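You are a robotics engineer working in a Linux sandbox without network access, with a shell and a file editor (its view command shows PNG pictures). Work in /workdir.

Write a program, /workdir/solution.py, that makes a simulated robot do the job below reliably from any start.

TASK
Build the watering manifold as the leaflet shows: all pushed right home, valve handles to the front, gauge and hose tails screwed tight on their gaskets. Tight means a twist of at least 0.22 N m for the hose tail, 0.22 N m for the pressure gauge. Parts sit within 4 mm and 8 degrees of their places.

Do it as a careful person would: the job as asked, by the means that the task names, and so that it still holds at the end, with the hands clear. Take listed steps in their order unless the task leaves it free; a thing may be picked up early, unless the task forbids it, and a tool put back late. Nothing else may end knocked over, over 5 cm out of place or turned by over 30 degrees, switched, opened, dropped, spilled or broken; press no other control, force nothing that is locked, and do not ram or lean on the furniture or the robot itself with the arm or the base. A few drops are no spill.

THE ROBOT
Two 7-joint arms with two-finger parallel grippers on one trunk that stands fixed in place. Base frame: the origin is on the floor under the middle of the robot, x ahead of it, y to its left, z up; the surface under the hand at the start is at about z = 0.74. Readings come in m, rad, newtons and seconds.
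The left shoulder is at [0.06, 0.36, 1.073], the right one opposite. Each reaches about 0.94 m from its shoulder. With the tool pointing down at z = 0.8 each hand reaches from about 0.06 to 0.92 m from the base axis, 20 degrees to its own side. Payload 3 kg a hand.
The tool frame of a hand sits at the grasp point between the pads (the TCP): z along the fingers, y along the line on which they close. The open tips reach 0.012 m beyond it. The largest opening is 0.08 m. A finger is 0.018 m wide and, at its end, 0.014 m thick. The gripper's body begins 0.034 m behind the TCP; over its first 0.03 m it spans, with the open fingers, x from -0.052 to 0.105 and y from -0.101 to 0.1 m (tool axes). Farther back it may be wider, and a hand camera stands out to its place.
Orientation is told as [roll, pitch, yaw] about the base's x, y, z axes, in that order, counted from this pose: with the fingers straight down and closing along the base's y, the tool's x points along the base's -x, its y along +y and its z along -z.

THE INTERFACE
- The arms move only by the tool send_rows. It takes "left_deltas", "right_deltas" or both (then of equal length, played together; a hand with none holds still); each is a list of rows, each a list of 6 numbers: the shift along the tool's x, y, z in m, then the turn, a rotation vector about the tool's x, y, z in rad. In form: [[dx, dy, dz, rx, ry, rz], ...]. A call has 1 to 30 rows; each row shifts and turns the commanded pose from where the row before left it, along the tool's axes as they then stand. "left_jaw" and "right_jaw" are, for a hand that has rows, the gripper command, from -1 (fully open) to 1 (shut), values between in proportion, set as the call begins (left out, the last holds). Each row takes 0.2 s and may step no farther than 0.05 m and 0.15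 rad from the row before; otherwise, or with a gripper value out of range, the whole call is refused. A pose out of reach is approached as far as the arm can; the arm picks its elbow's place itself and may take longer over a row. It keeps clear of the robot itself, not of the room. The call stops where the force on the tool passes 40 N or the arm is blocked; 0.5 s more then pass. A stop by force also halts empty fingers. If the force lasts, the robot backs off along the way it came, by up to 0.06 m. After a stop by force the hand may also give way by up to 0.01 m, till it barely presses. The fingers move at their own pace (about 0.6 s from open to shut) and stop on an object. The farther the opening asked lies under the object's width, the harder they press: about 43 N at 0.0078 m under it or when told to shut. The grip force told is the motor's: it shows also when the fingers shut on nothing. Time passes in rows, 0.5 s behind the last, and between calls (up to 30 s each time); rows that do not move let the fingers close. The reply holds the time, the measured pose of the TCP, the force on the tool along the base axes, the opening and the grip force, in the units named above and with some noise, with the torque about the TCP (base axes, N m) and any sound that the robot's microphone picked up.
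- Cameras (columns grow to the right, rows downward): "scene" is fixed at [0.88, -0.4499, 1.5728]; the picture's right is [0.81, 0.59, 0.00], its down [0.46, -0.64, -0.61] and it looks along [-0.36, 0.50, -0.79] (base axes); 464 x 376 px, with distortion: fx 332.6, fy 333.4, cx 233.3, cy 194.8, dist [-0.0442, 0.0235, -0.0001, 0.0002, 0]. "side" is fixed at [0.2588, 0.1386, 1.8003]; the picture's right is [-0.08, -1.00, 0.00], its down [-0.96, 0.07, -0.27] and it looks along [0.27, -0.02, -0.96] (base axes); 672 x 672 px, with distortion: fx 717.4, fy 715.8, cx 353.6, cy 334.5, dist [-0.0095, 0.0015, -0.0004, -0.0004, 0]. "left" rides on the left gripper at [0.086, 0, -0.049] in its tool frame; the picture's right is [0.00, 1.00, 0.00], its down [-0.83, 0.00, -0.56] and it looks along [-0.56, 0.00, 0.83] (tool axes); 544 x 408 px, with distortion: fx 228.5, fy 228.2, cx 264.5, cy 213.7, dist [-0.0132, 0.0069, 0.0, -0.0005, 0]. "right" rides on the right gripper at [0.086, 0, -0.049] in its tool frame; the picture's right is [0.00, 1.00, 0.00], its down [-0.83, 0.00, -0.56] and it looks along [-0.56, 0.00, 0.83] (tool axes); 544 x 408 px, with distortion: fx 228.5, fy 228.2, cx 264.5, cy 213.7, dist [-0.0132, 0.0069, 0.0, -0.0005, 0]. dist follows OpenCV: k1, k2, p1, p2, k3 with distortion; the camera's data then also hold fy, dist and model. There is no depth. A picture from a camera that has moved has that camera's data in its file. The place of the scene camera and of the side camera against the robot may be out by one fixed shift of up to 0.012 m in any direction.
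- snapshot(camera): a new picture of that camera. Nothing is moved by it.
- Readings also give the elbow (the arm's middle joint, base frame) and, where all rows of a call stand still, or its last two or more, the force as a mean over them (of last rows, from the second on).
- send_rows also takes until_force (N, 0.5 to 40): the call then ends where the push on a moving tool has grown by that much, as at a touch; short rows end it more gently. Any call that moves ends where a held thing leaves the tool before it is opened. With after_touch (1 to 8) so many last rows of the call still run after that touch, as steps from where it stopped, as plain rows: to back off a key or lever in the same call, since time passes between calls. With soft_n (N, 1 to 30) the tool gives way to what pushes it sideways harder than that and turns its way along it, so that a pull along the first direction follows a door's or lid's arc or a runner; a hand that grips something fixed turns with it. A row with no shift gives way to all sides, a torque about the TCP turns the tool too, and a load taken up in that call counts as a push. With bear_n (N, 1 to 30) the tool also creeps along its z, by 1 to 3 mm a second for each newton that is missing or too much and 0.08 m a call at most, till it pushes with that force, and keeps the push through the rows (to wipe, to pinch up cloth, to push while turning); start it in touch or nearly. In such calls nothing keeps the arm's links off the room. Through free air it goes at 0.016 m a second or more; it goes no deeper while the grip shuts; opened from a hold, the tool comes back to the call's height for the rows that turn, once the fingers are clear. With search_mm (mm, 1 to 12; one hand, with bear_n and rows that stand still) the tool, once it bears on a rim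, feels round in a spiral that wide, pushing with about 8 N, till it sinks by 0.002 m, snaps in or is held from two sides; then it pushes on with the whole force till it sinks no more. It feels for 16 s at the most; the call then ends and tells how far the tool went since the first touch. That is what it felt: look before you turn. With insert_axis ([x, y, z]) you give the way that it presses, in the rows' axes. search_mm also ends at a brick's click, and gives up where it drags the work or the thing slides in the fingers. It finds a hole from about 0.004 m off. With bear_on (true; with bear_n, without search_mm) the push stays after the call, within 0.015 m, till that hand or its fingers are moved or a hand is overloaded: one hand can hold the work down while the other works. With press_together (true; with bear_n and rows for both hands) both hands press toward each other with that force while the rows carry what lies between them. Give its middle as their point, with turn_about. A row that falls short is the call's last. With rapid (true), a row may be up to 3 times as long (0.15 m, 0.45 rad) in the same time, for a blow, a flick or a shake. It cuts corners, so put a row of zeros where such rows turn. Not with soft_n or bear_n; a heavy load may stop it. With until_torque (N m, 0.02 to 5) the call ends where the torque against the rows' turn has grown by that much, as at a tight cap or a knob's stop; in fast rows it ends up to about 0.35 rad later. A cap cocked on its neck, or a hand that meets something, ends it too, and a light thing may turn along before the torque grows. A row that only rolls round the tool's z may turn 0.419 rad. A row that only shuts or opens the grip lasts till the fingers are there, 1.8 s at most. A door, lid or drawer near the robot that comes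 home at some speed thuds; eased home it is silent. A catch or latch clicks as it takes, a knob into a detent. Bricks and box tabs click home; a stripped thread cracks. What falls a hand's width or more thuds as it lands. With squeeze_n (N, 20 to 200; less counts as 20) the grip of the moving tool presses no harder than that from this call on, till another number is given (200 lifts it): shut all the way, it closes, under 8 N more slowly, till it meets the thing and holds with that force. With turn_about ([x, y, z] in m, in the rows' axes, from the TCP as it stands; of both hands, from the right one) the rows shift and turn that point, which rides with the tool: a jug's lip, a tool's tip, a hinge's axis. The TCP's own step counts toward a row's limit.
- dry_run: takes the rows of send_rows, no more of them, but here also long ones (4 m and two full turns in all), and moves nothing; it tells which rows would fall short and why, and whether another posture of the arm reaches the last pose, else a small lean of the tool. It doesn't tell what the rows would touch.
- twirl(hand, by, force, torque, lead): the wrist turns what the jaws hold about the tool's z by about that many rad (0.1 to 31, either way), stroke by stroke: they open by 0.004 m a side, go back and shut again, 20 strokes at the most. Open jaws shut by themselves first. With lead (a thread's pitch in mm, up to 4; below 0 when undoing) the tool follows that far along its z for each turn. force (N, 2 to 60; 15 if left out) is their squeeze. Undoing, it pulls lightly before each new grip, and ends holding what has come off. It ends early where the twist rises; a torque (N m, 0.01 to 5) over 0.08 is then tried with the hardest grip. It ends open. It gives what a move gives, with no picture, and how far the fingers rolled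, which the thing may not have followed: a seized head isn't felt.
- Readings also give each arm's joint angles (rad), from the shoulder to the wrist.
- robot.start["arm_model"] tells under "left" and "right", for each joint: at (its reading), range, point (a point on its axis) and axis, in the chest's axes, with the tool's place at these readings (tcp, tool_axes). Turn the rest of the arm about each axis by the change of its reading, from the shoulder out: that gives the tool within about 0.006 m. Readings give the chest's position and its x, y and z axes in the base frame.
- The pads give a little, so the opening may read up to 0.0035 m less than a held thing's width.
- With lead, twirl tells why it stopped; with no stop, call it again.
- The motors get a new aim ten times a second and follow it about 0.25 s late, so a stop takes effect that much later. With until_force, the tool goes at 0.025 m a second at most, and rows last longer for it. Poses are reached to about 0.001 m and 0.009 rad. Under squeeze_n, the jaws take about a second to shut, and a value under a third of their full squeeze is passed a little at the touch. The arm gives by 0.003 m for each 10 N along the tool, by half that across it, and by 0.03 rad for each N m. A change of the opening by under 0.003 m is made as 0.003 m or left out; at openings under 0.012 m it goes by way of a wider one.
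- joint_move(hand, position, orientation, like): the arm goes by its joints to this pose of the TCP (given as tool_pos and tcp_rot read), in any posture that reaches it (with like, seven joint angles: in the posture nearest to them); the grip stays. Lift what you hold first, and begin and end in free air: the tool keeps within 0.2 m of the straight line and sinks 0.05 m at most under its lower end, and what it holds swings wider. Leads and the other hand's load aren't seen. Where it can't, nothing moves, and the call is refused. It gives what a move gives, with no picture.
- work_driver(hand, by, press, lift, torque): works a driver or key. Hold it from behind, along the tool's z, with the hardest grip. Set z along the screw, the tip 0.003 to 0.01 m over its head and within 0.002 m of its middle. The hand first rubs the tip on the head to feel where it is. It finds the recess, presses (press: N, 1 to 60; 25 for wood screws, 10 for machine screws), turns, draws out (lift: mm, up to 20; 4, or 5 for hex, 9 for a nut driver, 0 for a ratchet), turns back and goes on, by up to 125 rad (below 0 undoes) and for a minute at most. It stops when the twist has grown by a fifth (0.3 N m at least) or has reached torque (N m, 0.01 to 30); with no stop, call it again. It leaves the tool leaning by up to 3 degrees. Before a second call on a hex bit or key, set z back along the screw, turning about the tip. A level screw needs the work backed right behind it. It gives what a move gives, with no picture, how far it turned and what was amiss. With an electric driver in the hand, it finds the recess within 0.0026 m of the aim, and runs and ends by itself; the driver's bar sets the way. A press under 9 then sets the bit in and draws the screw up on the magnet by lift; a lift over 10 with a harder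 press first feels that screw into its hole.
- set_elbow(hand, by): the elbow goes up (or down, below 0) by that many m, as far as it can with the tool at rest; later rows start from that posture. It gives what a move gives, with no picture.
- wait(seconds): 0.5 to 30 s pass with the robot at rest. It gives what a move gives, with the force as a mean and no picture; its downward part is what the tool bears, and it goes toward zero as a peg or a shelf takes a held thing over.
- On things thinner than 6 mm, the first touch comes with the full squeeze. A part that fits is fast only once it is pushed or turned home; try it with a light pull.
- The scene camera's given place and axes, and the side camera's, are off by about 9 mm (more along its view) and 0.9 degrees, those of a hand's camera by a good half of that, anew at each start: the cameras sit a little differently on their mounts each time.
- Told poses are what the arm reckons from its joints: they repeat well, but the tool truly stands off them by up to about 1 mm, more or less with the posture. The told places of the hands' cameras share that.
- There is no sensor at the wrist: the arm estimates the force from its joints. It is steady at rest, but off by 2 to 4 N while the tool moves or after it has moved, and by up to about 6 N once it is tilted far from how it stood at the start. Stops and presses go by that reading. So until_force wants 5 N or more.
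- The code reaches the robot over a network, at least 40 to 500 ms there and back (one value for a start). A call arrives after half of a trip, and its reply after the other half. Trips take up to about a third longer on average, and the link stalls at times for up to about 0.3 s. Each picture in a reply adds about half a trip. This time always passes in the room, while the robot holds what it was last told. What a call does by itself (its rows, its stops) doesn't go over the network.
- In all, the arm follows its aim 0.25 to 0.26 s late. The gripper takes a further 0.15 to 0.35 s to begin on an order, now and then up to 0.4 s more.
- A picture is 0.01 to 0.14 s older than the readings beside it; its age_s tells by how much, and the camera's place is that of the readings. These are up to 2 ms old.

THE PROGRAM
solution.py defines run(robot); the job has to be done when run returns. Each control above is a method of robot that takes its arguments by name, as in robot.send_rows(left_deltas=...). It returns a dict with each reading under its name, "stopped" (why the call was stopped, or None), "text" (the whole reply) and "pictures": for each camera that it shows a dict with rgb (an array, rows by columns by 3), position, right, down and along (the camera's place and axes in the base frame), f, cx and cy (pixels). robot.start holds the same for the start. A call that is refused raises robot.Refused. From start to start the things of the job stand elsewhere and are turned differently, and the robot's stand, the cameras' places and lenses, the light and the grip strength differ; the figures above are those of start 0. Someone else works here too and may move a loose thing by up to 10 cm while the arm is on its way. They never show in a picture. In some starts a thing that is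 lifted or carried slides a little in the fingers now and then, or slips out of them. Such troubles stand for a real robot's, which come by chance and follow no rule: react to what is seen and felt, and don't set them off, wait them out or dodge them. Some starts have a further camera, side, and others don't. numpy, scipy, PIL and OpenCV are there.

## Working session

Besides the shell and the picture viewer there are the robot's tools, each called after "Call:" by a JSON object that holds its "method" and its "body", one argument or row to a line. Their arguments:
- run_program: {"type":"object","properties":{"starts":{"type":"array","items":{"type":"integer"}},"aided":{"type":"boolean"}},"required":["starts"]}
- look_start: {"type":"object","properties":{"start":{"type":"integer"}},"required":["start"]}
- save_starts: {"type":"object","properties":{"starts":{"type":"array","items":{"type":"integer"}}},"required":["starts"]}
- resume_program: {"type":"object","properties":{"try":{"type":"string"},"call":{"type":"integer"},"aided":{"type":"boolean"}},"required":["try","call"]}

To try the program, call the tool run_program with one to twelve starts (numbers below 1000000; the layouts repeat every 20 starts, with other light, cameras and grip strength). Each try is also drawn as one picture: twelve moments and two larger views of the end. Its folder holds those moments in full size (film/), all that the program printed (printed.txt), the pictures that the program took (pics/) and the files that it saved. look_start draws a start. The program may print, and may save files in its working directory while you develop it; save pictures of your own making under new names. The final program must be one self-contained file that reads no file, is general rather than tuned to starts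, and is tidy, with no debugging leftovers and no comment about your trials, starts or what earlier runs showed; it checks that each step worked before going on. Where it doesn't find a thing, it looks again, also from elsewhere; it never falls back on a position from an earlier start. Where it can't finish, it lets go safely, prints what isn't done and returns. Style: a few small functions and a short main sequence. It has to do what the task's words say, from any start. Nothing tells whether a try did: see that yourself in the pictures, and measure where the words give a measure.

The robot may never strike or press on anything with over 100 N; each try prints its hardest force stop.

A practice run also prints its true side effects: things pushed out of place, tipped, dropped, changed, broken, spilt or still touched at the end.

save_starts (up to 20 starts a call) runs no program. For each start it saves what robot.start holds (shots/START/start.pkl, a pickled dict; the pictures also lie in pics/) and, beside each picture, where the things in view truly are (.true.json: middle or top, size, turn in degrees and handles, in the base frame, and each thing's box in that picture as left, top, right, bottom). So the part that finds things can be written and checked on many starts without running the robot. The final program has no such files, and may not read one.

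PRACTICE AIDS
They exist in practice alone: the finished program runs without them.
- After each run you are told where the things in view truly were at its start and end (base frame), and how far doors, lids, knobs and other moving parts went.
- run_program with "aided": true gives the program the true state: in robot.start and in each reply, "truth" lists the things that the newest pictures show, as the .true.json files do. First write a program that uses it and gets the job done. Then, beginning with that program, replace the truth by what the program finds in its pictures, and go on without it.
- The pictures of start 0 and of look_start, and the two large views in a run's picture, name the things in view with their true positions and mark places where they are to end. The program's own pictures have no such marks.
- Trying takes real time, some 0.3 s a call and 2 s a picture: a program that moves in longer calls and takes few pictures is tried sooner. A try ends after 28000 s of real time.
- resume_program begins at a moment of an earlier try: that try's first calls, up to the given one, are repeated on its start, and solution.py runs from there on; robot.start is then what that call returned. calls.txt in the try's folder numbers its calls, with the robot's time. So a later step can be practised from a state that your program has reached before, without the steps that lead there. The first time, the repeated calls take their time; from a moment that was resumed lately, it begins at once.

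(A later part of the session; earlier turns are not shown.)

```bash
cd /workdir; ls; ls src dev; wc -l src/*; cat src/a_head.py src/b_shapes.py
```

```text
dev
pics
runs
shots
solution.py
src
start0
tru.py
v
dev:
base0.py
base1.py
build.sh
cal
cal0.py
collect.py
collect2.py
geo.py
geo0.pkl
hand0.pkl
lib.py
meas.py
meas2.py
mount0.pkl
paint.pkl
par.sh
pics.sh
pr.sh
res3.py
ring2.py
ring3.py
ring4.py
ring5.py
ringtest.py
sheet.py
stat1.py
stat2.py
t_cal.py
t_det.py
t_paint.py
tw1.py
tw2.py

src:
a_head.py
b_shapes.py
c_view.py
d_arm.py
e_find.py
   55 src/a_head.py
  150 src/b_shapes.py
  142 src/c_view.py
  139 src/d_arm.py
  109 src/e_find.py
  595 total
"""Builds the watering manifold with two arms, guided by the two hand cameras."""
import itertools
from dataclasses import dataclass, replace

import cv2
import numpy as np
from scipy.ndimage import distance_transform_edt, map_coordinates
from scipy.optimize import least_squares
from scipy.spatial.transform import Rotation

TABLE = 0.74
X, Y, UP = np.eye(3)
deg = np.radians


class Trouble(Exception):
    """A step did not work."""


def turn(vector):
    return Rotation.from_rotvec(vector).as_matrix()


def unit(vectors):
    return vectors / (np.linalg.norm(vectors, axis=-1, keepdims=True) + 1e-12)


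def wrap(angle):
    return (angle + np.pi) % (2 * np.pi) - np.pi


@dataclass(eq=False)
class Pose:
    pos: np.ndarray
    rot: np.ndarray

    def __matmul__(self, other):
        """Chains two poses, or carries points from this frame into its parent."""
        if isinstance(other, Pose):
            return Pose(self @ other.pos, self.rot @ other.rot)
        return np.asarray(other) @ self.rot.T + self.pos

    def inverse(self):
        return Pose(-self.pos @ self.rot, self.rot.T)

    def moved(self, shift):
        return Pose(self.pos + shift, self.rot)

    @property
    def axis(self):
        return self.rot[:, 2]


def frame(x=0.0, y=0.0, z=0.0, yaw=0.0, pitch=0.0):
    return Pose(np.array([x, y, z]), turn(UP * yaw) @ turn(Y * pitch))
# ---------------------------------------------------------------- shapes of the parts

class Turned:
    """A turned solid, given by its section: (radius, height) corners in mm, anticlockwise."""
    CELL, MARGIN, SIDES = 0.00025, 0.02, 32

    def __init__(self, colour, section, place=frame()):
        self.colour, self.place = colour, place
        self.section = np.array(section) / 1000
        self.low = self.section[:, 1].min() - self.MARGIN
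        cells = (self.section - [0, self.low]) / self.CELL
        solid = np.zeros((cells.max(0) + self.MARGIN / self.CELL).astype(int)[::-1], np.uint8)
        cv2.fillPoly(solid, [np.round(cells).astype(np.int32)], 1)
        outside, inside = distance_transform_edt(1 - solid), distance_transform_edt(solid)
        self.depth = (outside - np.maximum(inside - 1, 0)) * self.CELL
        reach, top = self.section.max(0)
        self.corners = place @ list(itertools.product((-reach, reach), (-reach, reach), (self.low + self.MARGIN, top)))

    def distance(self, points):
        p = self.place.inverse() @ points
        cells = np.stack([p[..., 2] - self.low, np.hypot(p[..., 0], p[..., 1])]) / self.CELL
        return map_coordinates(self.depth, cells, order=0, mode='nearest')

    def edges(self):
        """Rows of point, direction, the normals of the two faces that meet there, and sharpness."""
        def spun(vector, shift=0.0):
            angle = (np.arange(self.SIDES) + shift) * 2 * np.pi / self.SIDES
            return np.c_[vector[0] * np.cos(angle), vector[0] * np.sin(angle), np.full(self.SIDES, vector[1])]

        steps = np.roll(self.section, -1, 0) - self.section
        normals = unit(steps[:, ::-1] * [1, -1])
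        rows = []
        for corner, step, normal, before in zip(self.section, steps, normals, np.roll(normals, 1, 0)):
            if corner[0] > 0 and before[0] * normal[1] > before[1] * normal[0]:
                rows.append((spun(corner), spun([1, 0], self.SIDES / 4), spun(before), spun(normal),
                             before @ normal < 0.6))
            count = int(abs(step[1]) / 0.003) if corner[0] > 0 else 0
            for part in (np.arange(count) + 0.5) / max(count, 1):
                rows.append((spun(corner + part * step), spun(unit(step)), spun(normal, -0.5), spun(normal, 0.5), False))
        rot = self.place.rot.T
        return np.vstack([np.c_[self.place @ p, t @ rot, a @ rot, b @ rot, np.full(self.SIDES, sharp)]
                          for p, t, a, b, sharp in rows])


class Slab:
    """A box between two corners in mm."""

    def __init__(self, colour, low, high):
        self.colour, self.corners = colour, np.array([low, high]) / 1000

    def distance(self, points):
        beyond = np.maximum(self.corners[0] - points, points - self.corners[1])
        return np.linalg.norm(np.maximum(beyond, 0), axis=-1) + np.minimum(beyond.max(-1), 0)

    def edges(self):
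        rows, middle, half = [], self.corners.mean(0), np.ptp(self.corners, axis=0) / 2
        for along, first, second in ((X, Y, UP), (X, -Y, UP), (Y, X, UP), (Y, -X, UP)):
            for step in np.arange(0.003 - half @ along, half @ along, 0.005):
                rows.append(np.r_[middle + half * (first + second) + step * along, along, first, second, 1])
        return np.array(rows)


class Shape:
    """Coloured pieces, with their edges and with sample points inside, on and around them."""

    def __init__(self, *pieces):
        self.pieces = pieces
        self.edges = np.vstack([piece.edges() for piece in pieces])
        corners = np.vstack([piece.corners for piece in pieces])
        spans = zip(corners.min(0) - 0.012, corners.max(0) + 0.012)
        grid = np.stack(np.meshgrid(*[np.arange(a, b, 0.003) for a, b in spans]), -1)
        grid += np.random.default_rng(0).uniform(-0.0015, 0.0015, grid.shape)
        depth = self.distance(grid)
        beside = np.minimum.accumulate(depth, axis=2) > 0.005

        def some(chosen, count):
            return np.random.default_rng(0).permutation(grid[chosen])[:count]

        inner, hues = (depth < -0.0005) & (depth > -0.008), self.colours(grid)
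        self.inside = np.vstack([some(inner & (hues == hue), 90) for hue in np.unique(hues[inner])])
        self.around, self.skin = some(beside & (depth < 0.01), 150), some(np.abs(depth) < 0.0012, 900)

    def colours(self, points):
        """The paint of the piece that is nearest to each point."""
        nearest = np.argmin([piece.distance(points) for piece in self.pieces], axis=0)
        return np.array([HUES[piece.colour] for piece in self.pieces])[nearest]

    def distance(self, points):
        return np.min([piece.distance(points) for piece in self.pieces], axis=0)

    def contour(self, eye):
        """Points and directions of the outline and the creases that are seen from eye."""
        sight = unit(eye - self.edges[:, :3])
        first, second = [(self.edges[:, k:k + 3] * sight).sum(1) > 0 for k in (6, 9)]
        shown = (first != second) | (first & (self.edges[:, 12] > 0))
        edges, sight = self.edges[shown], sight[shown]
        rays = edges[:, None, :3] + sight[:, None] * np.geomspace(0.0005, 0.08, 24)[:, None]
        edges = edges[self.distance(rays).min(1) > -0.0005]
        return edges[:, :3], edges[:, 3:6]


def tube(colour, radius, low, high, bore=0.0, place=frame()):
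    mouth = [(bore, high), (bore, high - 2), (0, high - 2)] if bore else [(0, high)]
    return Turned(colour, [(0, low), (radius, low), (radius, high), *mouth], place)


def valve(colour):
    body = [(0, 0), (15.7, 0), (15.7, 15), (19.2, 24), (20.5, 31), (20.7, 44), (19.5, 52), (17.8, 62), (13, 62),
            (13, 76), (8.8, 76), (8.8, 74), (0, 74)]
    return Shape(Turned('grey', body), tube(colour, 11.3, 18, 30.5, place=frame(z=0.0375, pitch=deg(90))),
                 tube(colour, 5.8, 13.5, 65, place=frame(x=0.0355)))


# Log colour of each paint against the table's: the two ends of its run of (red/green, blue/green),
# the spread beside that run, and the range of its lightness.
PAINTS = {
    'table': ((-0.12, -0.09), (0.07, 0.045), 0.035, (-1.5, 0.8)),
    'white': ((0.19, 0.1), (0.29, 0.24), 0.035, (-0.7, 1.5)),
    'grey': ((0.08, 0.17), (0.24, 0.33), 0.04, (-1.1, 0.3)),
    'black': ((0.15, 0.15), (0.4, 0.05), 0.12, (-3.0, -1.4)),
    'wood': ((0.44, 0.0), (0.52, -0.19), 0.045, (-0.8, 0.8)),
    'orange': ((0.95, -0.2), (1.2, -1.0), 0.11, (-1.4, 0.6)),
    'red': ((1.1, 0.12), (1.8, 0.05), 0.11, (-1.4, 0.6)),
    'yellow': ((0.46, -0.38), (0.45, -2.4), 0.08, (-1.4, 0.6)),
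    'blue': ((-0.05, 0.6), (-0.33, 0.95), 0.11, (-1.4, 0.6)),
}
HUES = {name: k for k, name in enumerate(PAINTS)}
SOCKETS = (0.1425, 0.0475, -0.0475, -0.1425)  # along the manifold, from the brass end
PEGS = [frame(y=y, z=0.0207) for y in (0.0975, 0.0325, -0.0325, -0.0975)]
PIPE = frame(z=0.036, yaw=deg(90), pitch=deg(90))
SHAPES = {
    'manifold': Shape(tube('grey', 15.7, -189, 190, place=PIPE), tube('white', 13, -216, -189, place=PIPE),
                      tube('yellow', 17.6, 190, 210.5, place=PIPE), Slab('wood', (-40, -199.5, 0), (40, 199.5, 11.7)),
                      *[tube('grey', 15.7, 36, 82.5, 13.1, frame(y=y)) for y in SOCKETS]),
    'peg strip': Shape(Slab('wood', (-30, -130, 0), (30, 130, 8)),
                       *[tube('wood', r, -12.7, top, place=peg) for peg in PEGS for r, top in ((12.3, 1), (16.3, -1.8))]),
    'stop end': Shape(Turned('grey', [(13.2, 0), (15.8, 0), (15.8, 24.5), (14, 27.5), (0, 27.5), (0, 24), (13.2, 24)])),
    'riser': Shape(tube('white', 13, 0, 70, 10.4)),
    'red valve': valve('red'),
    'blue valve': valve('blue'),
    'yellow valve': valve('yellow'),
    'adaptor': Shape(tube('grey', 15.7, 0, 22), tube('grey', 17.8, 22, 36), tube('grey', 13, 36, 50, 8.8)),
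    'gasket': Shape(Turned('black', [(15 + 2.4 * np.cos(a), 2 * np.sin(a)) for a in np.arange(8) * np.pi / 4])),
    'hose tail': Shape(Turned('orange', [(13.7, 0), (16.8, 0), (16.8, 15), (7.8, 15), (7.9, 36), (7.1, 42.6),
                                         (4.6, 42.6), (4.6, 12), (13.7, 12)])),
    'gauge': Shape(tube('yellow', 16.8, 0, 16), tube('black', 24.9, 23.5, 43.7), tube('white', 22.7, 40, 44)),
}
# Tilt and roll, in degrees, of the parts that have fallen over.
LYING = {'end': [(90, 0), (180, 0)], 'riser': [(90, 0)], 'valve': [(90, 70), (90, -70)], 'adaptor': [(90, 0), (180, 0)],
         'tail': [(112, 0)], 'gauge': [(70, 0), (180, 0)]}
```

```bash
cd /workdir; cat src/c_view.py src/d_arm.py
```

```text
# ---------------------------------------------------------------- pictures

def hand_boxes(opening):
    """The hand as boxes in the tool frame, the fingers first."""
    boxes = []
    for side in (-1, 1):
        for thick, back, front in ((0.015, -0.009, 0.012), (0.026, -0.034, -0.009)):
            near, far = sorted(side * (opening / 2 + np.array([0, thick])))
            boxes.append([(-0.0095, near, back), (0.0095, far, front)])
    return np.array(boxes + [[(-0.022, -0.101, -0.1), (0.022, 0.101, -0.034)],
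                             [(-0.032, -0.101, -0.15), (0.032, 0.101, -0.06)],
                             [(-0.052, -0.017, -0.08), (-0.02, 0.017, -0.044)],
                             [(0.02, -0.016, -0.1), (0.11, 0.016, -0.047)],
                             [(-0.046, -0.046, -0.26), (0.046, 0.046, -0.1)]])


def log_colour(rgb):
    r, g, b = np.moveaxis(np.log(rgb + 4), -1, 0)
    return np.stack([(r + g + b) / 3, r - g, b - g], -1)


class Camera:
    """What is learnt about a hand camera: how it sits on its mount and how it shows the table's green."""

    def __init__(self):
        self.mount, self.green = np.zeros(6), None

    def learn_green(self, views):
        spots = np.array(list(itertools.product(np.arange(0.32, 0.75, 0.01), np.arange(-0.4, 0.5, 0.01), [TABLE])))
        seen = np.vstack([log_colour(v.sample(v.rgb, v.project(spots[v.shows(spots)]))) for v in views])
        tint = seen[:, 1] + seen[:, 2]
        self.green = np.median(seen[tint < np.percentile(tint, 85)], axis=0)


class View:
    """A picture from a hand camera."""

    def __init__(self, picture, camera, tool, opening):
        self.picture, self.camera = picture, camera
        u, _, vt = np.linalg.svd(np.stack([picture['right'], picture['down'], picture['along']], 1))
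        self.told = Pose(np.array(picture['position']), u @ vt)
        self.rgb = cv2.GaussianBlur(picture['rgb'].astype(np.float32), (0, 0), 0.8)
        self.tones = self.rgb @ np.float32([[0.33, -1.2, 0.8], [0.34, 2.4, 0.0], [0.33, -1.2, -0.8]])
        self.tool, self.opening, self.cached = tool, opening, {}

    @property
    def pose(self):
        return self.told @ Pose(self.camera.mount[3:], turn(self.camera.mount[:3]))

    def project(self, points):
        p, lens = self.pose.inverse() @ points, self.picture
        x, y = [np.clip(p[..., k] / np.maximum(p[..., 2], 1e-3), -3, 3) for k in (0, 1)]
        k1, k2, p1, p2, k3 = lens['dist']
        r = x * x + y * y
        gain = 1 + np.minimum(r, 3) * (k1 + np.minimum(r, 3) * k2)
        return np.stack([lens['f'] * (x * gain + 2 * p1 * x * y + p2 * (r + 2 * x * x)) + lens['cx'],
                         lens['fy'] * (y * gain + p1 * (r + 2 * y * y) + 2 * p2 * x * y) + lens['cy']], -1)

    @staticmethod
    def sample(image, pixels):
        if pixels.size == 0:
            return np.zeros(pixels.shape[:-1] + image.shape[2:], np.float32)
        grid = pixels.astype(np.float32).reshape(len(pixels), -1, 2)
        return cv2.remap(image, grid, None, cv2.INTER_LINEAR).reshape(pixels.shape[:-1] + image.shape[2:])

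    def open_view(self):
        """1 where the hand itself is not in the way."""
        key = ('open', *self.camera.mount)
        if key not in self.cached:
            mask = np.ones(self.rgb.shape[:2], np.float32)
            for box in hand_boxes(self.opening)[:5]:
                pixels = self.project(self.tool @ list(itertools.product(*box.T)))
                cv2.fillConvexPoly(mask, cv2.convexHull(np.round(pixels).astype(np.int32)), 0)
            size = 7 if self.camera.mount.any() else 31
            self.cached[key] = cv2.erode(mask, np.ones((size, size)), borderValue=0)
        return self.cached[key]

    def shows(self, points):
        return self.sample(self.open_view(), self.project(points)) > 0.99

    def paints(self):
        """For each pixel, how likely each paint is."""
        if 'paints' not in self.cached:
            colour, like = log_colour(self.rgb) - self.camera.green, []
            for first, last, spread, lightness in PAINTS.values():
                run, tint = np.subtract(last, first), colour[..., 1:] - first
                beside = tint - np.clip(tint @ run / (run @ run), 0, 1)[..., None] * run
                beyond = colour[..., 0] - np.clip(colour[..., 0], *lightness)
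                like.append((1 + (beside ** 2).sum(-1) / spread ** 2 / 6 + (beyond / 0.35) ** 2) ** -4)
            self.cached['paints'] = np.moveaxis(like / (sum(like) + 0.01), 0, -1).astype(np.float32, order='C')
        return self.cached['paints']

    def edges_near(self, points, directions, reach):
        """The picture's edges within reach (pixels) of a contour: pixel, normal and strength of each."""
        pixels = self.project(points)
        along = unit(self.project(points + directions * 0.0005) - pixels)
        normals = along[:, ::-1] * [1, -1]
        offsets = np.arange(-reach - 1.5, reach + 1.6, 0.5)
        lines = pixels[:, None] + offsets[:, None] * normals[:, None]
        tones = sum(self.sample(self.tones, lines + k * along[:, None]) for k in (-1, 0, 1)) / 3
        slope = np.linalg.norm(tones[:, 4:] - tones[:, :-4], axis=-1) / (tones[..., 0].mean(1, keepdims=True) + 25)
        left, middle, right = slope[:, :-2], slope[:, 1:-1], slope[:, 2:]
        offsets = offsets[3:-3]
        peaks = np.minimum(middle, 0.25) * ((middle >= left) & (middle > right)) * np.exp(-0.5 * (offsets / reach) ** 2)
        best = (np.arange(len(points)), peaks.argmax(1))
        fine = 0.25 * (left - right)[best] / np.minimum((left + right - 2 * middle)[best], -1e-6)
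        found = pixels + (offsets[best[1]] + np.clip(fine, -0.25, 0.25))[:, None] * normals
        return found, normals, np.where(peaks[best] > 0, np.clip(middle[best] / 0.12 - 0.25, 0, 1), 0)


def fit_edges(views, shapes, place, values, spread, reaches=(4, 3, 2, 1.5)):
    """Adjusts values till the shapes, at the poses that place(values) gives, lie on the pictures' edges.

    spread tells how far off each value may be. Returns the values and the share of the contours that was met.
    """
    first = np.array(values, float)
    steps, met = np.zeros(len(first)), 0.0
    for reach in reaches:
        matches = []
        for (k, pose), view in itertools.product(enumerate(place(first + steps * spread)), views):
            points, directions = shapes[k].contour(pose.inverse() @ view.pose.pos)
            shown = view.shows(pose @ points)
            if shown.sum() > 5:
                matches.append((view, k, points[shown],
                                *view.edges_near(pose @ points[shown], directions[shown] @ pose.rot.T, reach)))
        if not matches:
            break
        weights = np.concatenate([match[-1] for match in matches])

        def misses(steps):
            poses = place(first + steps * spread)
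            return np.concatenate([((view.project(poses[k] @ points) - found) * normals).sum(1)
                                   for view, k, points, found, normals, _ in matches])

        def residuals(steps):
            miss = misses(steps) / (0.25 * reach)
            return np.r_[np.sign(miss) * np.sqrt(weights * np.log1p(miss ** 2)), steps]

        steps = least_squares(residuals, steps, max_nfev=12).x
        met = np.mean(weights * (np.abs(misses(steps)) < 1))
    place(first + steps * spread)
    return first + steps * spread, met
# ---------------------------------------------------------------- arms

DOWN = Pose(np.zeros(3), np.diag([-1.0, 1.0, -1.0]))
OPEN = 0.08


def hand(position, yaw=0.0, pitch=0.0):
    """A pose of the tool. Its fingers close level; a positive pitch lifts its camera."""
    return frame(*position, yaw, pitch) @ DOWN


def rotation_between(first, second):
    return Rotation.from_matrix(second @ np.swapaxes(first, -1, -2)).as_rotvec()


class Linkage:
    """The kinematics of one arm, for many postures at once."""

    def __init__(self, model, chest):
        self.at, self.range = np.array(model['at']), np.array(model['range']).T
        self.points, self.axes = chest @ model['point'], unit(np.array(model['axis']) @ chest.rot.T)
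        self.tool = chest @ Pose(np.array(model['tcp']), Rotation.from_matrix(np.transpose(model['tool_axes'])).as_matrix())

    def forward(self, angles):
        """The tool's position and rotation, and a point and the direction of each joint's axis."""
        rot, shift, points, axes = np.tile(np.eye(3), (len(angles), 1, 1)), 0, [], []
        for point, axis, angle in zip(self.points, self.axes, (angles - self.at).T):
            points.append(rot @ point + shift)
            axes.append(rot @ axis)
            rot = rot @ turn(np.outer(angle, axis))
            shift = points[-1] - rot @ point
        return rot @ self.tool.pos + shift, rot @ self.tool.rot, np.stack(points, 1), np.stack(axes, 1)

    def solve(self, poses, seeds=None):
        """Joint angles for each pose, and their slack to the limits (below 0: out of reach).

        Without seeds to set out from, the elbow stays up.
        """
        goal, facing = np.array([p.pos for p in poses]), np.array([p.rot for p in poses])
        angles, freedom, middle = seeds, np.ones(7), self.range.mean(0)
        if seeds is None:
            wrist = goal - 0.2 * facing[..., 2] - self.points[0]
            angles, freedom[2] = np.tile([0.0, 0.3, 0.0, 2.0, 0.0, 0.85, 0.0], (len(poses), 1)), 0
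            angles[:, 0] = self.axes[0, 2] * np.arctan2(wrist[:, 1], wrist[:, 0])
            _, rot, _, axes = self.forward(angles)
            angles[:, 6] = (rotation_between(rot, facing) * axes[:, 6]).sum(1)
        for _ in range(20 if seeds is None else 50):
            position, rot, points, axes = self.forward(angles)
            error = np.c_[goal - position, 0.3 * rotation_between(rot, facing)]
            rates = np.concatenate([np.cross(axes, position[:, None] - points), 0.3 * axes], -1) * freedom[:, None]
            push = np.linalg.solve(np.swapaxes(rates, 1, 2) @ rates + 1e-4 * np.eye(6), error[..., None])
            step = (rates @ push)[..., 0]
            angles = wrap(angles + step / np.maximum(np.abs(step).max(1, keepdims=True) / 0.3, 1) - middle) + middle
        slack = np.minimum(angles - self.range[0], self.range[1] - angles)
        slack[:, 3] = np.minimum(slack[:, 3], angles[:, 3] - 0.5)
        return angles, np.where(np.linalg.norm(error, axis=1) < 0.001, slack.min(1), -1)


class Arm:
    """One arm with its gripper and camera. The arms share one dict of the newest readings."""

    def __init__(self, robot, name, readings):
        self.robot, self.name, self.readings = robot, name, readings
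        self.side, self.camera = (1 if name == 'left' else -1), Camera()
        chest = Pose(np.array(readings['chest position']), np.transpose(readings['chest axes']))
        self.linkage = Linkage(readings['arm_model'][name], chest)
        self.aim = self.pose

    def read(self, what):
        return np.array(self.readings[f'{self.name}_{what}'])

    @property
    def pose(self):
        return Pose(self.read('tool_pos'), Rotation.from_euler('xyz', self.read('tcp_rot')).as_matrix()) @ DOWN

    def call(self, control, **arguments):
        """Uses a control that leaves the tool at a pose of its own; returns why it stopped, if it did."""
        self.readings.update(getattr(self.robot, control)(**arguments))
        self.aim = self.pose
        return self.readings['stopped']

    def follow(self, poses, opening=None, **options):
        """Plays one row for each pose. Tells whether the tool got to the last one."""
        if opening is not None:
            options[f'{self.name}_jaw'] = float(np.clip(1 - 2 * opening / OPEN, -1, 1))
        for first in range(0, len(poses), 30):
            part = poses[first:first + 30]
            steps = [a.inverse() @ b for a, b in zip([self.aim] + part, part)]
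            rows = [np.r_[s.pos, Rotation.from_matrix(s.rot).as_rotvec()].tolist() for s in steps]
            stopped = self.call('send_rows', **{f'{self.name}_deltas': rows}, **options)
            shift, twist = self.aim.pos - part[-1].pos, rotation_between(part[-1].rot, self.aim.rot)
            if stopped or np.linalg.norm(shift) > 0.004 or np.linalg.norm(twist) > 0.04:
                return False
            self.aim = Pose(part[-1].pos + shift / 2, turn(twist / 2) @ part[-1].rot)
        return True

    def try_move(self, goal, pace=0.04, **options):
        """Goes straight to goal, by at most pace a row."""
        shift, twist = goal.pos - self.aim.pos, rotation_between(self.aim.rot, goal.rot)
        count = int(max(np.linalg.norm(shift) / pace, np.linalg.norm(twist) / 0.13)) + 1
        return self.follow([Pose(self.aim.pos + shift * part, turn(twist * part) @ self.aim.rot)
                            for part in np.arange(1, count + 1) / count], **options)

    def move(self, goal, pace=0.04, **options):
        if not self.try_move(goal, pace, **options):
            raise Trouble(f'the {self.name} hand did not get there: {self.readings["stopped"] or "it fell short"}')

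    def settle(self, goal, within=0.0004):
        """Corrects the position till it is as close as asked."""
        self.move(goal, 0.01)
        for _ in range(8):
            if np.linalg.norm(self.pose.pos - goal.pos) > within:
                self.move(goal)

    def jaws(self, opening, **options):
        self.follow([self.aim], opening, **options)
        return float(self.read('width'))

    def swing(self, goal):
        """Goes through free air to goal, the way that the joints can, and ends with the elbow up."""
        (posture,), _ = self.linkage.solve([goal])
        now = self.read('joint angles')
        positions, rots, _, _ = self.linkage.forward(np.linspace(now, posture, 200))
        positions[:, 2] = np.linspace(self.aim.pos[2], goal.pos[2], 200)
        turns = np.linalg.norm(rotation_between(rots[:-1], rots[1:]), axis=1)
        rows = np.cumsum(np.maximum(np.linalg.norm(np.diff(positions, axis=0), axis=1) / 0.035, turns / 0.11))
        path = [Pose(positions[k], rots[k]) for k in np.searchsorted(rows, np.arange(1, rows[-1]))]
        if not self.follow(path + [goal]) or np.abs(self.read('joint angles') - posture).max() > 0.9:
            if self.readings['stopped']:
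                raise Trouble(f'the {self.name} hand was stopped on its way: {self.readings["stopped"]}')
            print('JOINT MOVE', self.name, goal.pos, posture, self.read('joint angles'), self.pose.pos)  # DEV
            self.move(self.aim.moved(UP * 0.04))
            self.call('joint_move', hand=self.name, position=(goal.pos + UP * 0.04).tolist(), like=posture.tolist(),
                      orientation=Rotation.from_matrix(goal.rot @ DOWN.rot).as_euler('xyz').tolist())
            self.move(goal)

    def look(self):
        picture = self.robot.snapshot(camera=self.name)['pictures'][self.name]
        return View(picture, self.camera, self.pose, float(self.read('width')))
```

```bash
cd /workdir; cat src/e_find.py dev/collect2.py dev/lib.py dev/t_det.py dev/build.sh dev/par.sh
```

```text
# ---------------------------------------------------------------- finding things

@dataclass(eq=False)
class Thing:
    name: str
    pose: Pose
    fitted: bool = False

    @property
    def shape(self):
        return SHAPES[self.name]

    @property
    def middle(self):
        return self.pose @ self.shape.inside.mean(0)


class Evidence:
    """For each small cell of the space over the table: how much of each paint the views see in it."""
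    CELL, LOW, COUNT, RIM = 0.004, np.array([0.16, -0.6, TABLE + 0.002]), (200, 330, 21), 70

    def __init__(self, views):
        self.ground = self.LOW + np.moveaxis(np.indices((*self.COUNT[:2], 1)), 0, -1)[:, :, 0] * self.CELL
        layers = []
        for level in range(self.COUNT[2]):
            points, seen, count = self.ground + UP * level * self.CELL, 0, 0.3
            for view in views:
                pixels = view.project(points)
                shown = view.sample(view.open_view(), pixels)[..., None]
                seen, count = seen + shown * view.sample(view.paints(), pixels), count + shown
            layers.append(np.moveaxis(seen / count, -1, 0))
        self.paint = np.pad(np.stack(layers, 1), [(0, 0), (0, 0), (self.RIM,) * 2, (self.RIM,) * 2])
        self.paint[HUES['table']] = np.minimum(self.paint[HUES['table']] / 0.3, 1)  # a few views tell that a cell is empty

    def mean(self, points, colours):
        """The mean of those paints at those points, for each shift of the points over the table."""
        cells = np.round((points - UP * self.LOW[2]) / self.CELL).astype(int) + [self.RIM, self.RIM, 0]
        kept = (points[:, 2] > TABLE) & (cells[:, 2] < self.COUNT[2])
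        return sum(self.paint[colour, z, x:x + self.COUNT[0], y:y + self.COUNT[1]]
                   for (x, y, z), colour in zip(cells[kept], colours[kept])) / kept.sum()

    def scores(self, shape, pose):
        own, beside = [self.mean(pose @ points, shape.colours(points)) for points in (shape.inside, shape.around)]
        hollow, free = [self.mean(pose @ points, np.full(len(points), HUES['table']))
                        for points in (shape.inside, shape.around)]
        return own - 0.4 * beside + 0.5 * (free - hollow)

    def candidates(self, name, poses, others):
        """Likely places for such a thing that are clear of the others, the best first."""
        scores = np.array([self.scores(SHAPES[name], pose) - 0.1 * (pose.axis[2] < 0.9) for pose in poses])
        tilts = np.array([round(pose.axis[2], 2) for pose in poses])
        for _ in range(200):
            choice, *cell = np.unravel_index(scores.argmax(), scores.shape)
            spot, score = self.ground[tuple(cell)], scores.max()
            if score < 0.3:
                return
            thing = Thing(name, poses[choice].moved(spot * [1, 1, 0])); thing.score = score  # DEV
            scores[np.ix_(tilts == tilts[choice], *[range(max(k - 3, 0), min(k + 4, n)) for k, n in zip(cell, self.COUNT)])] = 0
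            if not any(overlap(thing, other) for other in others):
                yield thing


def overlap(thing, other):
    return np.mean(other.shape.distance(other.pose.inverse() @ thing.pose @ thing.shape.inside) < 0.001) > 0.08


def resting_poses(name):
    """The ways in which a part may rest on the table with its middle over the origin, upright first."""
    shape, yaws = SHAPES[name], np.arange(12) * np.pi / 6
    poses = [frame(yaw=yaw) for yaw in (yaws if 'valve' in name else [0])]
    for tilt, roll in LYING.get(name.split()[-1], []):
        poses += [frame(yaw=yaw, pitch=deg(tilt)) @ frame(yaw=deg(roll)) for yaw in (yaws if tilt < 180 else [0])]
    return [grounded(shape, pose.moved(-(pose @ shape.inside.mean(0)))) for pose in poses]


def grounded(shape, pose):
    return pose.moved(UP * (TABLE - (pose @ shape.edges[:, :3])[:, 2].min()))


def nudged(pose, values):
    """The pose after a shift and a turn about its own origin, in base axes."""
    return Pose(pose.pos + values[:3], turn(values[3:]) @ pose.rot)


def calibrate(arm, views, things):
    """Finds how the arm's camera sits on its mount, and with it the true places of things that stand on the table."""
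    def place(values):
        arm.camera.mount = values[:6]
        return [nudged(thing.pose, np.r_[x, y, 0, 0, 0, yaw]) for thing, (x, y, yaw) in zip(things, values[6:].reshape(-1, 3))]

    spread = np.r_[[0.01] * 3, [0.006] * 3, [0.008, 0.008, 0.04] * len(things)]
    values, met = fit_edges(views, [thing.shape for thing in things], place, np.r_[arm.camera.mount, 0 * spread[6:]],
                            spread, (14, 11, 8, 6, 4, 3, 2, 1.5, 1.5))
    for thing, pose in zip(things, place(values)):
        thing.pose = pose
    return met


def refine(thing, views, reaches=(4, 3, 2, 1.5), spread=(0.004, 0.004, 0, 0, 0, 0.3)):
    """Lays a thing on the edges in the views that show it best. Returns the share of its contours that was met."""
    def place(values):
        return [Pose(middle + values[:3], turn(values[3:])) @ thing.pose.moved(-middle)]

    middle = thing.pose.pos if thing.pose.axis[2] > 0.9 else thing.middle
    views = [view for view in views if view.shows(thing.pose @ thing.shape.inside).mean() > 0.7]
    views = sorted(views, key=lambda view: np.linalg.norm(view.pose.pos - middle))[:6]
    values, met = fit_edges(views, [thing.shape], place, np.zeros(6), np.array(spread), reaches)
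    thing.pose = place(values)[0]
    return met
import pickle
np.set_printoptions(precision=3,suppress=True,linewidth=200)
def run(robot):
    R=dict(robot.start); arms=[Arm(robot,'left',R),Arm(robot,'right',R)]; T={}; LOG=[]
    def snap(a,tag):
        r=robot.snapshot(camera=a.name); LOG.append(dict(tag=tag,cam=a.name,pic=r['pictures'][a.name],pose=(a.pose.pos,a.pose.rot),opening=float(a.read('width'))))
        for t in r['truth']: T[t['name'],tuple(t['centre'])]=t
    def park(a): a.swing(hand([0.33,0.56*a.side,1.08]))
    try:
        for a in arms: park(a)
        for a in arms:
            for x,y,pitch in((0.40,0.42,0.35),(0.62,0.38,0.55),(0.62,0.10,0.55),(0.40,0.14,0.35)):
                a.swing(hand([x,y*a.side,1.0],0,pitch)); snap(a,'survey')
            park(a)
        G=np.mean([c for n,c in T if 'gasket' in n],0)
        for a in arms:
            for yaw,pitch,d in((0,0,0.2),(-1.3,0.15,0.21),(-2.6,0.3,0.22),(0,0.6,0.22),(1.0,0,0.2)):
                C=[]
                for dy in (0,0.05,0.1,0.15):
                    for k in (1,0.8):
                        h=hand([0,0,0],yaw*a.side*k,pitch); C.append(h.moved(G+[0.04,dy*a.side,0]-h@(np.array([0.086,0,-0.049])+d*np.array([-0.56,0,0.83]))))
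                ok=a.linkage.solve(C)[1]>0.15
                if ok.any(): a.swing(C[ok.argmax()]); snap(a,'cal')
                else: print('no cal',a.name,yaw)
            for (n,c) in sorted(T,key=lambda k:k[1][1]):
                if 'gasket' in n or 'strip' in n or 'leaf' in n or 'manif' in n or (c[1]>0.0)!=(a.side>0): continue
                h=hand([c[0],c[1],0.87],np.arctan2(c[1]-0.36*a.side,c[0]-0.06))
                if a.linkage.solve([h])[1][0]>0.03: a.swing(h); snap(a,'near '+n)
                else: print('unreachable',n,c)
            a.move(a.aim.moved(UP*0.1)); park(a)
    finally:
        pickle.dump(dict(log=LOG,truth=list(T.values())),open('log.pkl','wb')); print('t',R['t'])
import glob,pickle,sys,time
sys.path.insert(0,'/workdir/dev')
from sheet import sheet
for f in sorted(glob.glob('/workdir/src/*.py')): exec(compile(open(f).read(),f,'exec'))
np.set_printoptions(precision=4,suppress=True,linewidth=220)
CAMT=Pose(np.array([0.086,0,-0.049]),np.array([[0,1,0],[-0.829,0,-0.559],[-0.559,0,0.829]]).T)
def mkview(l,cams,opening=0.08):
    v=View(l['pic'],cams[l['cam']],None,l.get('opening',l.get('read',{}).get(l['cam']+'_width',opening))); v.tool=v.told@CAMT.inverse(); v.tag=l['tag']; v.cam=l['cam']; return v
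def overlay(v,items,k=4,half=70,centre=None):
    c=v.project(items[0][1]@items[0][0].inside.mean(0)) if centre is None else centre; c=np.round(c).astype(int); hx,hy=half if isinstance(half,tuple) else (half,half)
    M=np.array([[k,0,-(c[0]-hx)*k],[0,k,-(c[1]-hy)*k]],float); im=cv2.warpAffine(v.picture['rgb'],M,(2*hx*k,2*hy*k),flags=cv2.INTER_CUBIC)
    im=np.clip(im*(130/max(np.percentile(im,80),1)),0,255).astype(np.uint8)
    for sh,pose in items:
        P,_=sh.contour(pose.inverse()@v.pose.pos); P=pose@P; P=P[v.shows(P)]
        for u in (v.project(P)-c+[hx,hy])*k: cv2.circle(im,(int(round(u[0])),int(round(u[1]))),1,(255,0,255),-1)
    return im
NAMES={'white riser':'riser','red outlet valve':'red valve','blue outlet valve':'blue valve','yellow outlet valve':'yellow valve','threaded adaptor':'adaptor','grey stop end':'stop end','hose tail':'hose tail','black gasket':'gasket','pressure gauge':'gauge'}
def load(k):
    d=pickle.load(open(glob.glob(f'/workdir/runs/02[34]_start{k}/log.pkl')[0],'rb')); cams={'left':Camera(),'right':Camera()}; V=[]
    for l in d['log']:
        v=View(l['pic'],cams[l['cam']],Pose(*l['pose']),l['opening']); v.tag=l['tag']; v.cam=l['cam']; V.append(v)
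    return V,cams,d['truth']
def loadcal(k):
    V,cams,T=load(k); c=pickle.load(open(f'/workdir/dev/cal/{k}.pkl','rb'))
    for n in cams: cams[n].mount=c['mount'][n]; cams[n].green=c['green'][n]
    return V,cams,T,Thing('manifold',Pose(*c['M'])),Thing('peg strip',Pose(*c['S']))
def truth_things(T):
    out=[]
    for t in T:
        if t['name'] not in NAMES or 'gasket' in t['name'] or t['tilt']>20: continue
        n=NAMES[t['name']]; c=t['centre']; p=frame(c[0],c[1],TABLE,deg(t['yaw']-90))
        if 'valve' in n: p=p.moved(-0.0105*p.rot[:,0])
        out.append(Thing(n,p))
    return out
def first_hit(shape,eye,pts):
    d=unit(pts-eye); r=np.linalg.norm(pts-eye,axis=1); s=np.arange(-0.07,0.002,0.001)
    P=pts[:,None]+d[:,None]*s[:,None]; D=np.array([p.distance(P) for p in shape.pieces]); hit=(D.min(0)<=0).argmax(1)
    return D[:,np.arange(len(pts)),hit].argmin(0)
def edge_stats(samples,reach=2.5):
    """samples: (view, shape, pose). Prints for each circle/side of the model how far the picture's edge lies off, in mm."""
    from collections import defaultdict
    D=defaultdict(list)
    for v,sh,pose in samples:
        P,Dr=sh.contour(pose.inverse()@v.pose.pos); ok=v.shows(pose@P); P,Dr=P[ok],Dr[ok]
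        if len(P)<5: continue
        f,n,w=v.edges_near(pose@P,Dr@pose.rot.T,reach); u=v.project(pose@P); miss=((f-u)*n).sum(1)
        pc=np.argmin([np.abs(p.distance(P))+1*(np.min(np.linalg.norm(p.edges()[None,:,:3]-P[:,None],axis=-1),1)>1e-6) for p in sh.pieces],0)
        for j in set(pc):
            m=pc==j; p=sh.pieces[j]
            if isinstance(p,Slab):
                er=np.where(np.abs(Dr[m][:,:1])>0.5,np.sign(P[m][:,1:2])*Y,np.sign(P[m][:,:1])*X); ez=np.tile(UP,(m.sum(),1)); keys=[('slab','end' if abs(d[0])>0.5 else 'side%+d'%np.sign(q[0])) for d,q in zip(Dr[m],P[m])]
            else:
                L=p.place.inverse()@P[m]; er=unit(L*[1,1,0])@p.place.rot.T; ez=np.tile(p.place.axis,(m.sum(),1)); side=np.abs(Dr[m]@p.place.axis)>0.1
                keys=[(p.colour,'side' if s else 'ring',round(np.hypot(*l[:2])*1000,1 if not s else 0),round(l[2]*1000,1) if not s else round(l[2]*1000/(6 if sh is not SHAPES['manifold'] else 40))*(6 if sh is not SHAPES['manifold'] else 40)) for l,s in zip(L,side)]
            J=[((v.project(pose@(P[m]+e*0.001))-u[m])*n[m]).sum(1) for e in(er,ez)]
            for k,a,b,c,d in zip(keys,J[0],J[1],miss[m],w[m]): D[k].append((a,b,c,d))
    for k in sorted(D,key=lambda k:(k[0],k[-1],k[1])):
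        a=np.array(D[k]); w=a[:,3].copy(); x=np.zeros(2); A=a[:,:2] if k[1] == 'ring' or k[0]=='slab' else a[:,:2]*[1,0]
        for _ in range(6):
            ww=w/(1+((A@x-a[:,2])/0.7)**2); x=np.linalg.solve(A.T@(A*ww[:,None])+0.5*np.eye(2),A.T@(ww*a[:,2]))
        print('  %-40s n %5d strength %.2f hit %.2f  dr %+.2f dz %+.2f'%(' '.join(map(str,k)),len(a),w.mean(),np.mean(w*(np.abs(A@x-a[:,2])<0.8)),*x))
def loaddet(k): return [Thing(n,Pose(p,r)) for n,p,r in pickle.load(open(f'/workdir/dev/cal/det{k}.pkl','rb'))]
exec(open('/workdir/dev/lib.py').read())
for k in map(int,sys.argv[1:]):
    V,cams,T,M,S=loadcal(k); t0=time.time(); V=[v for v in V if v.tag in('survey','cal')]
    E=Evidence(V); t1=time.time(); things=[M,S]; s='%2d '%k
    for name,count in (('red valve',1),('blue valve',1),('yellow valve',1),('gauge',1),('hose tail',3),('riser',4),('adaptor',1),('stop end',1)):
        s+=' | '+name[:3]; n=0
        for t in itertools.islice(E.candidates(name,resting_poses(name),things),count+1):
            met=refine(t,V); tr=[x for x in T if NAMES.get(x['name'])==name]; s+=' %d/%d'%(t.score*100,met*100); ok=n<count
            if t.pose.axis[2]<0.9: s+='L'
            if tr:
                x=min(tr,key=lambda x:np.linalg.norm(np.array(x['centre'])-t.middle)); e=np.linalg.norm((np.array(x['centre'])-t.middle)[:2])
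                ok=not(e>0.014 or (x['tilt']>20)!=(t.pose.axis[2]<0.9))
            if ok: things.append(t); n+=1
            else: s+='x'
        if n<count: s+=' MISSING'
    print(s,'%.0f %.0f'%(t1-t0,time.time()-t1))
    pickle.dump([(t.name,t.pose.pos,t.pose.rot) for t in things[2:]],open(f'/workdir/dev/cal/det{k}.pkl','wb'))
#!/bin/bash
# usage: build.sh [extra files]
cd /workdir; python - "$@" <<'P'
import glob,sys
open('solution.py','w').write('\n\n'.join(open(f).read() for f in sorted(glob.glob('src/*.py'))+sys.argv[1:]))
P
#!/bin/bash
export OMP_NUM_THREADS=1 OPENBLAS_NUM_THREADS=1; cd /workdir
python $1 0 1 2 3 4 5 6 7 8 9 > /tmp/a.txt 2>&1 &  python $1 10 11 12 13 14 15 16 17 18 19 > /tmp/b.txt 2>&1; wait; cat /tmp/a.txt /tmp/b.txt
```

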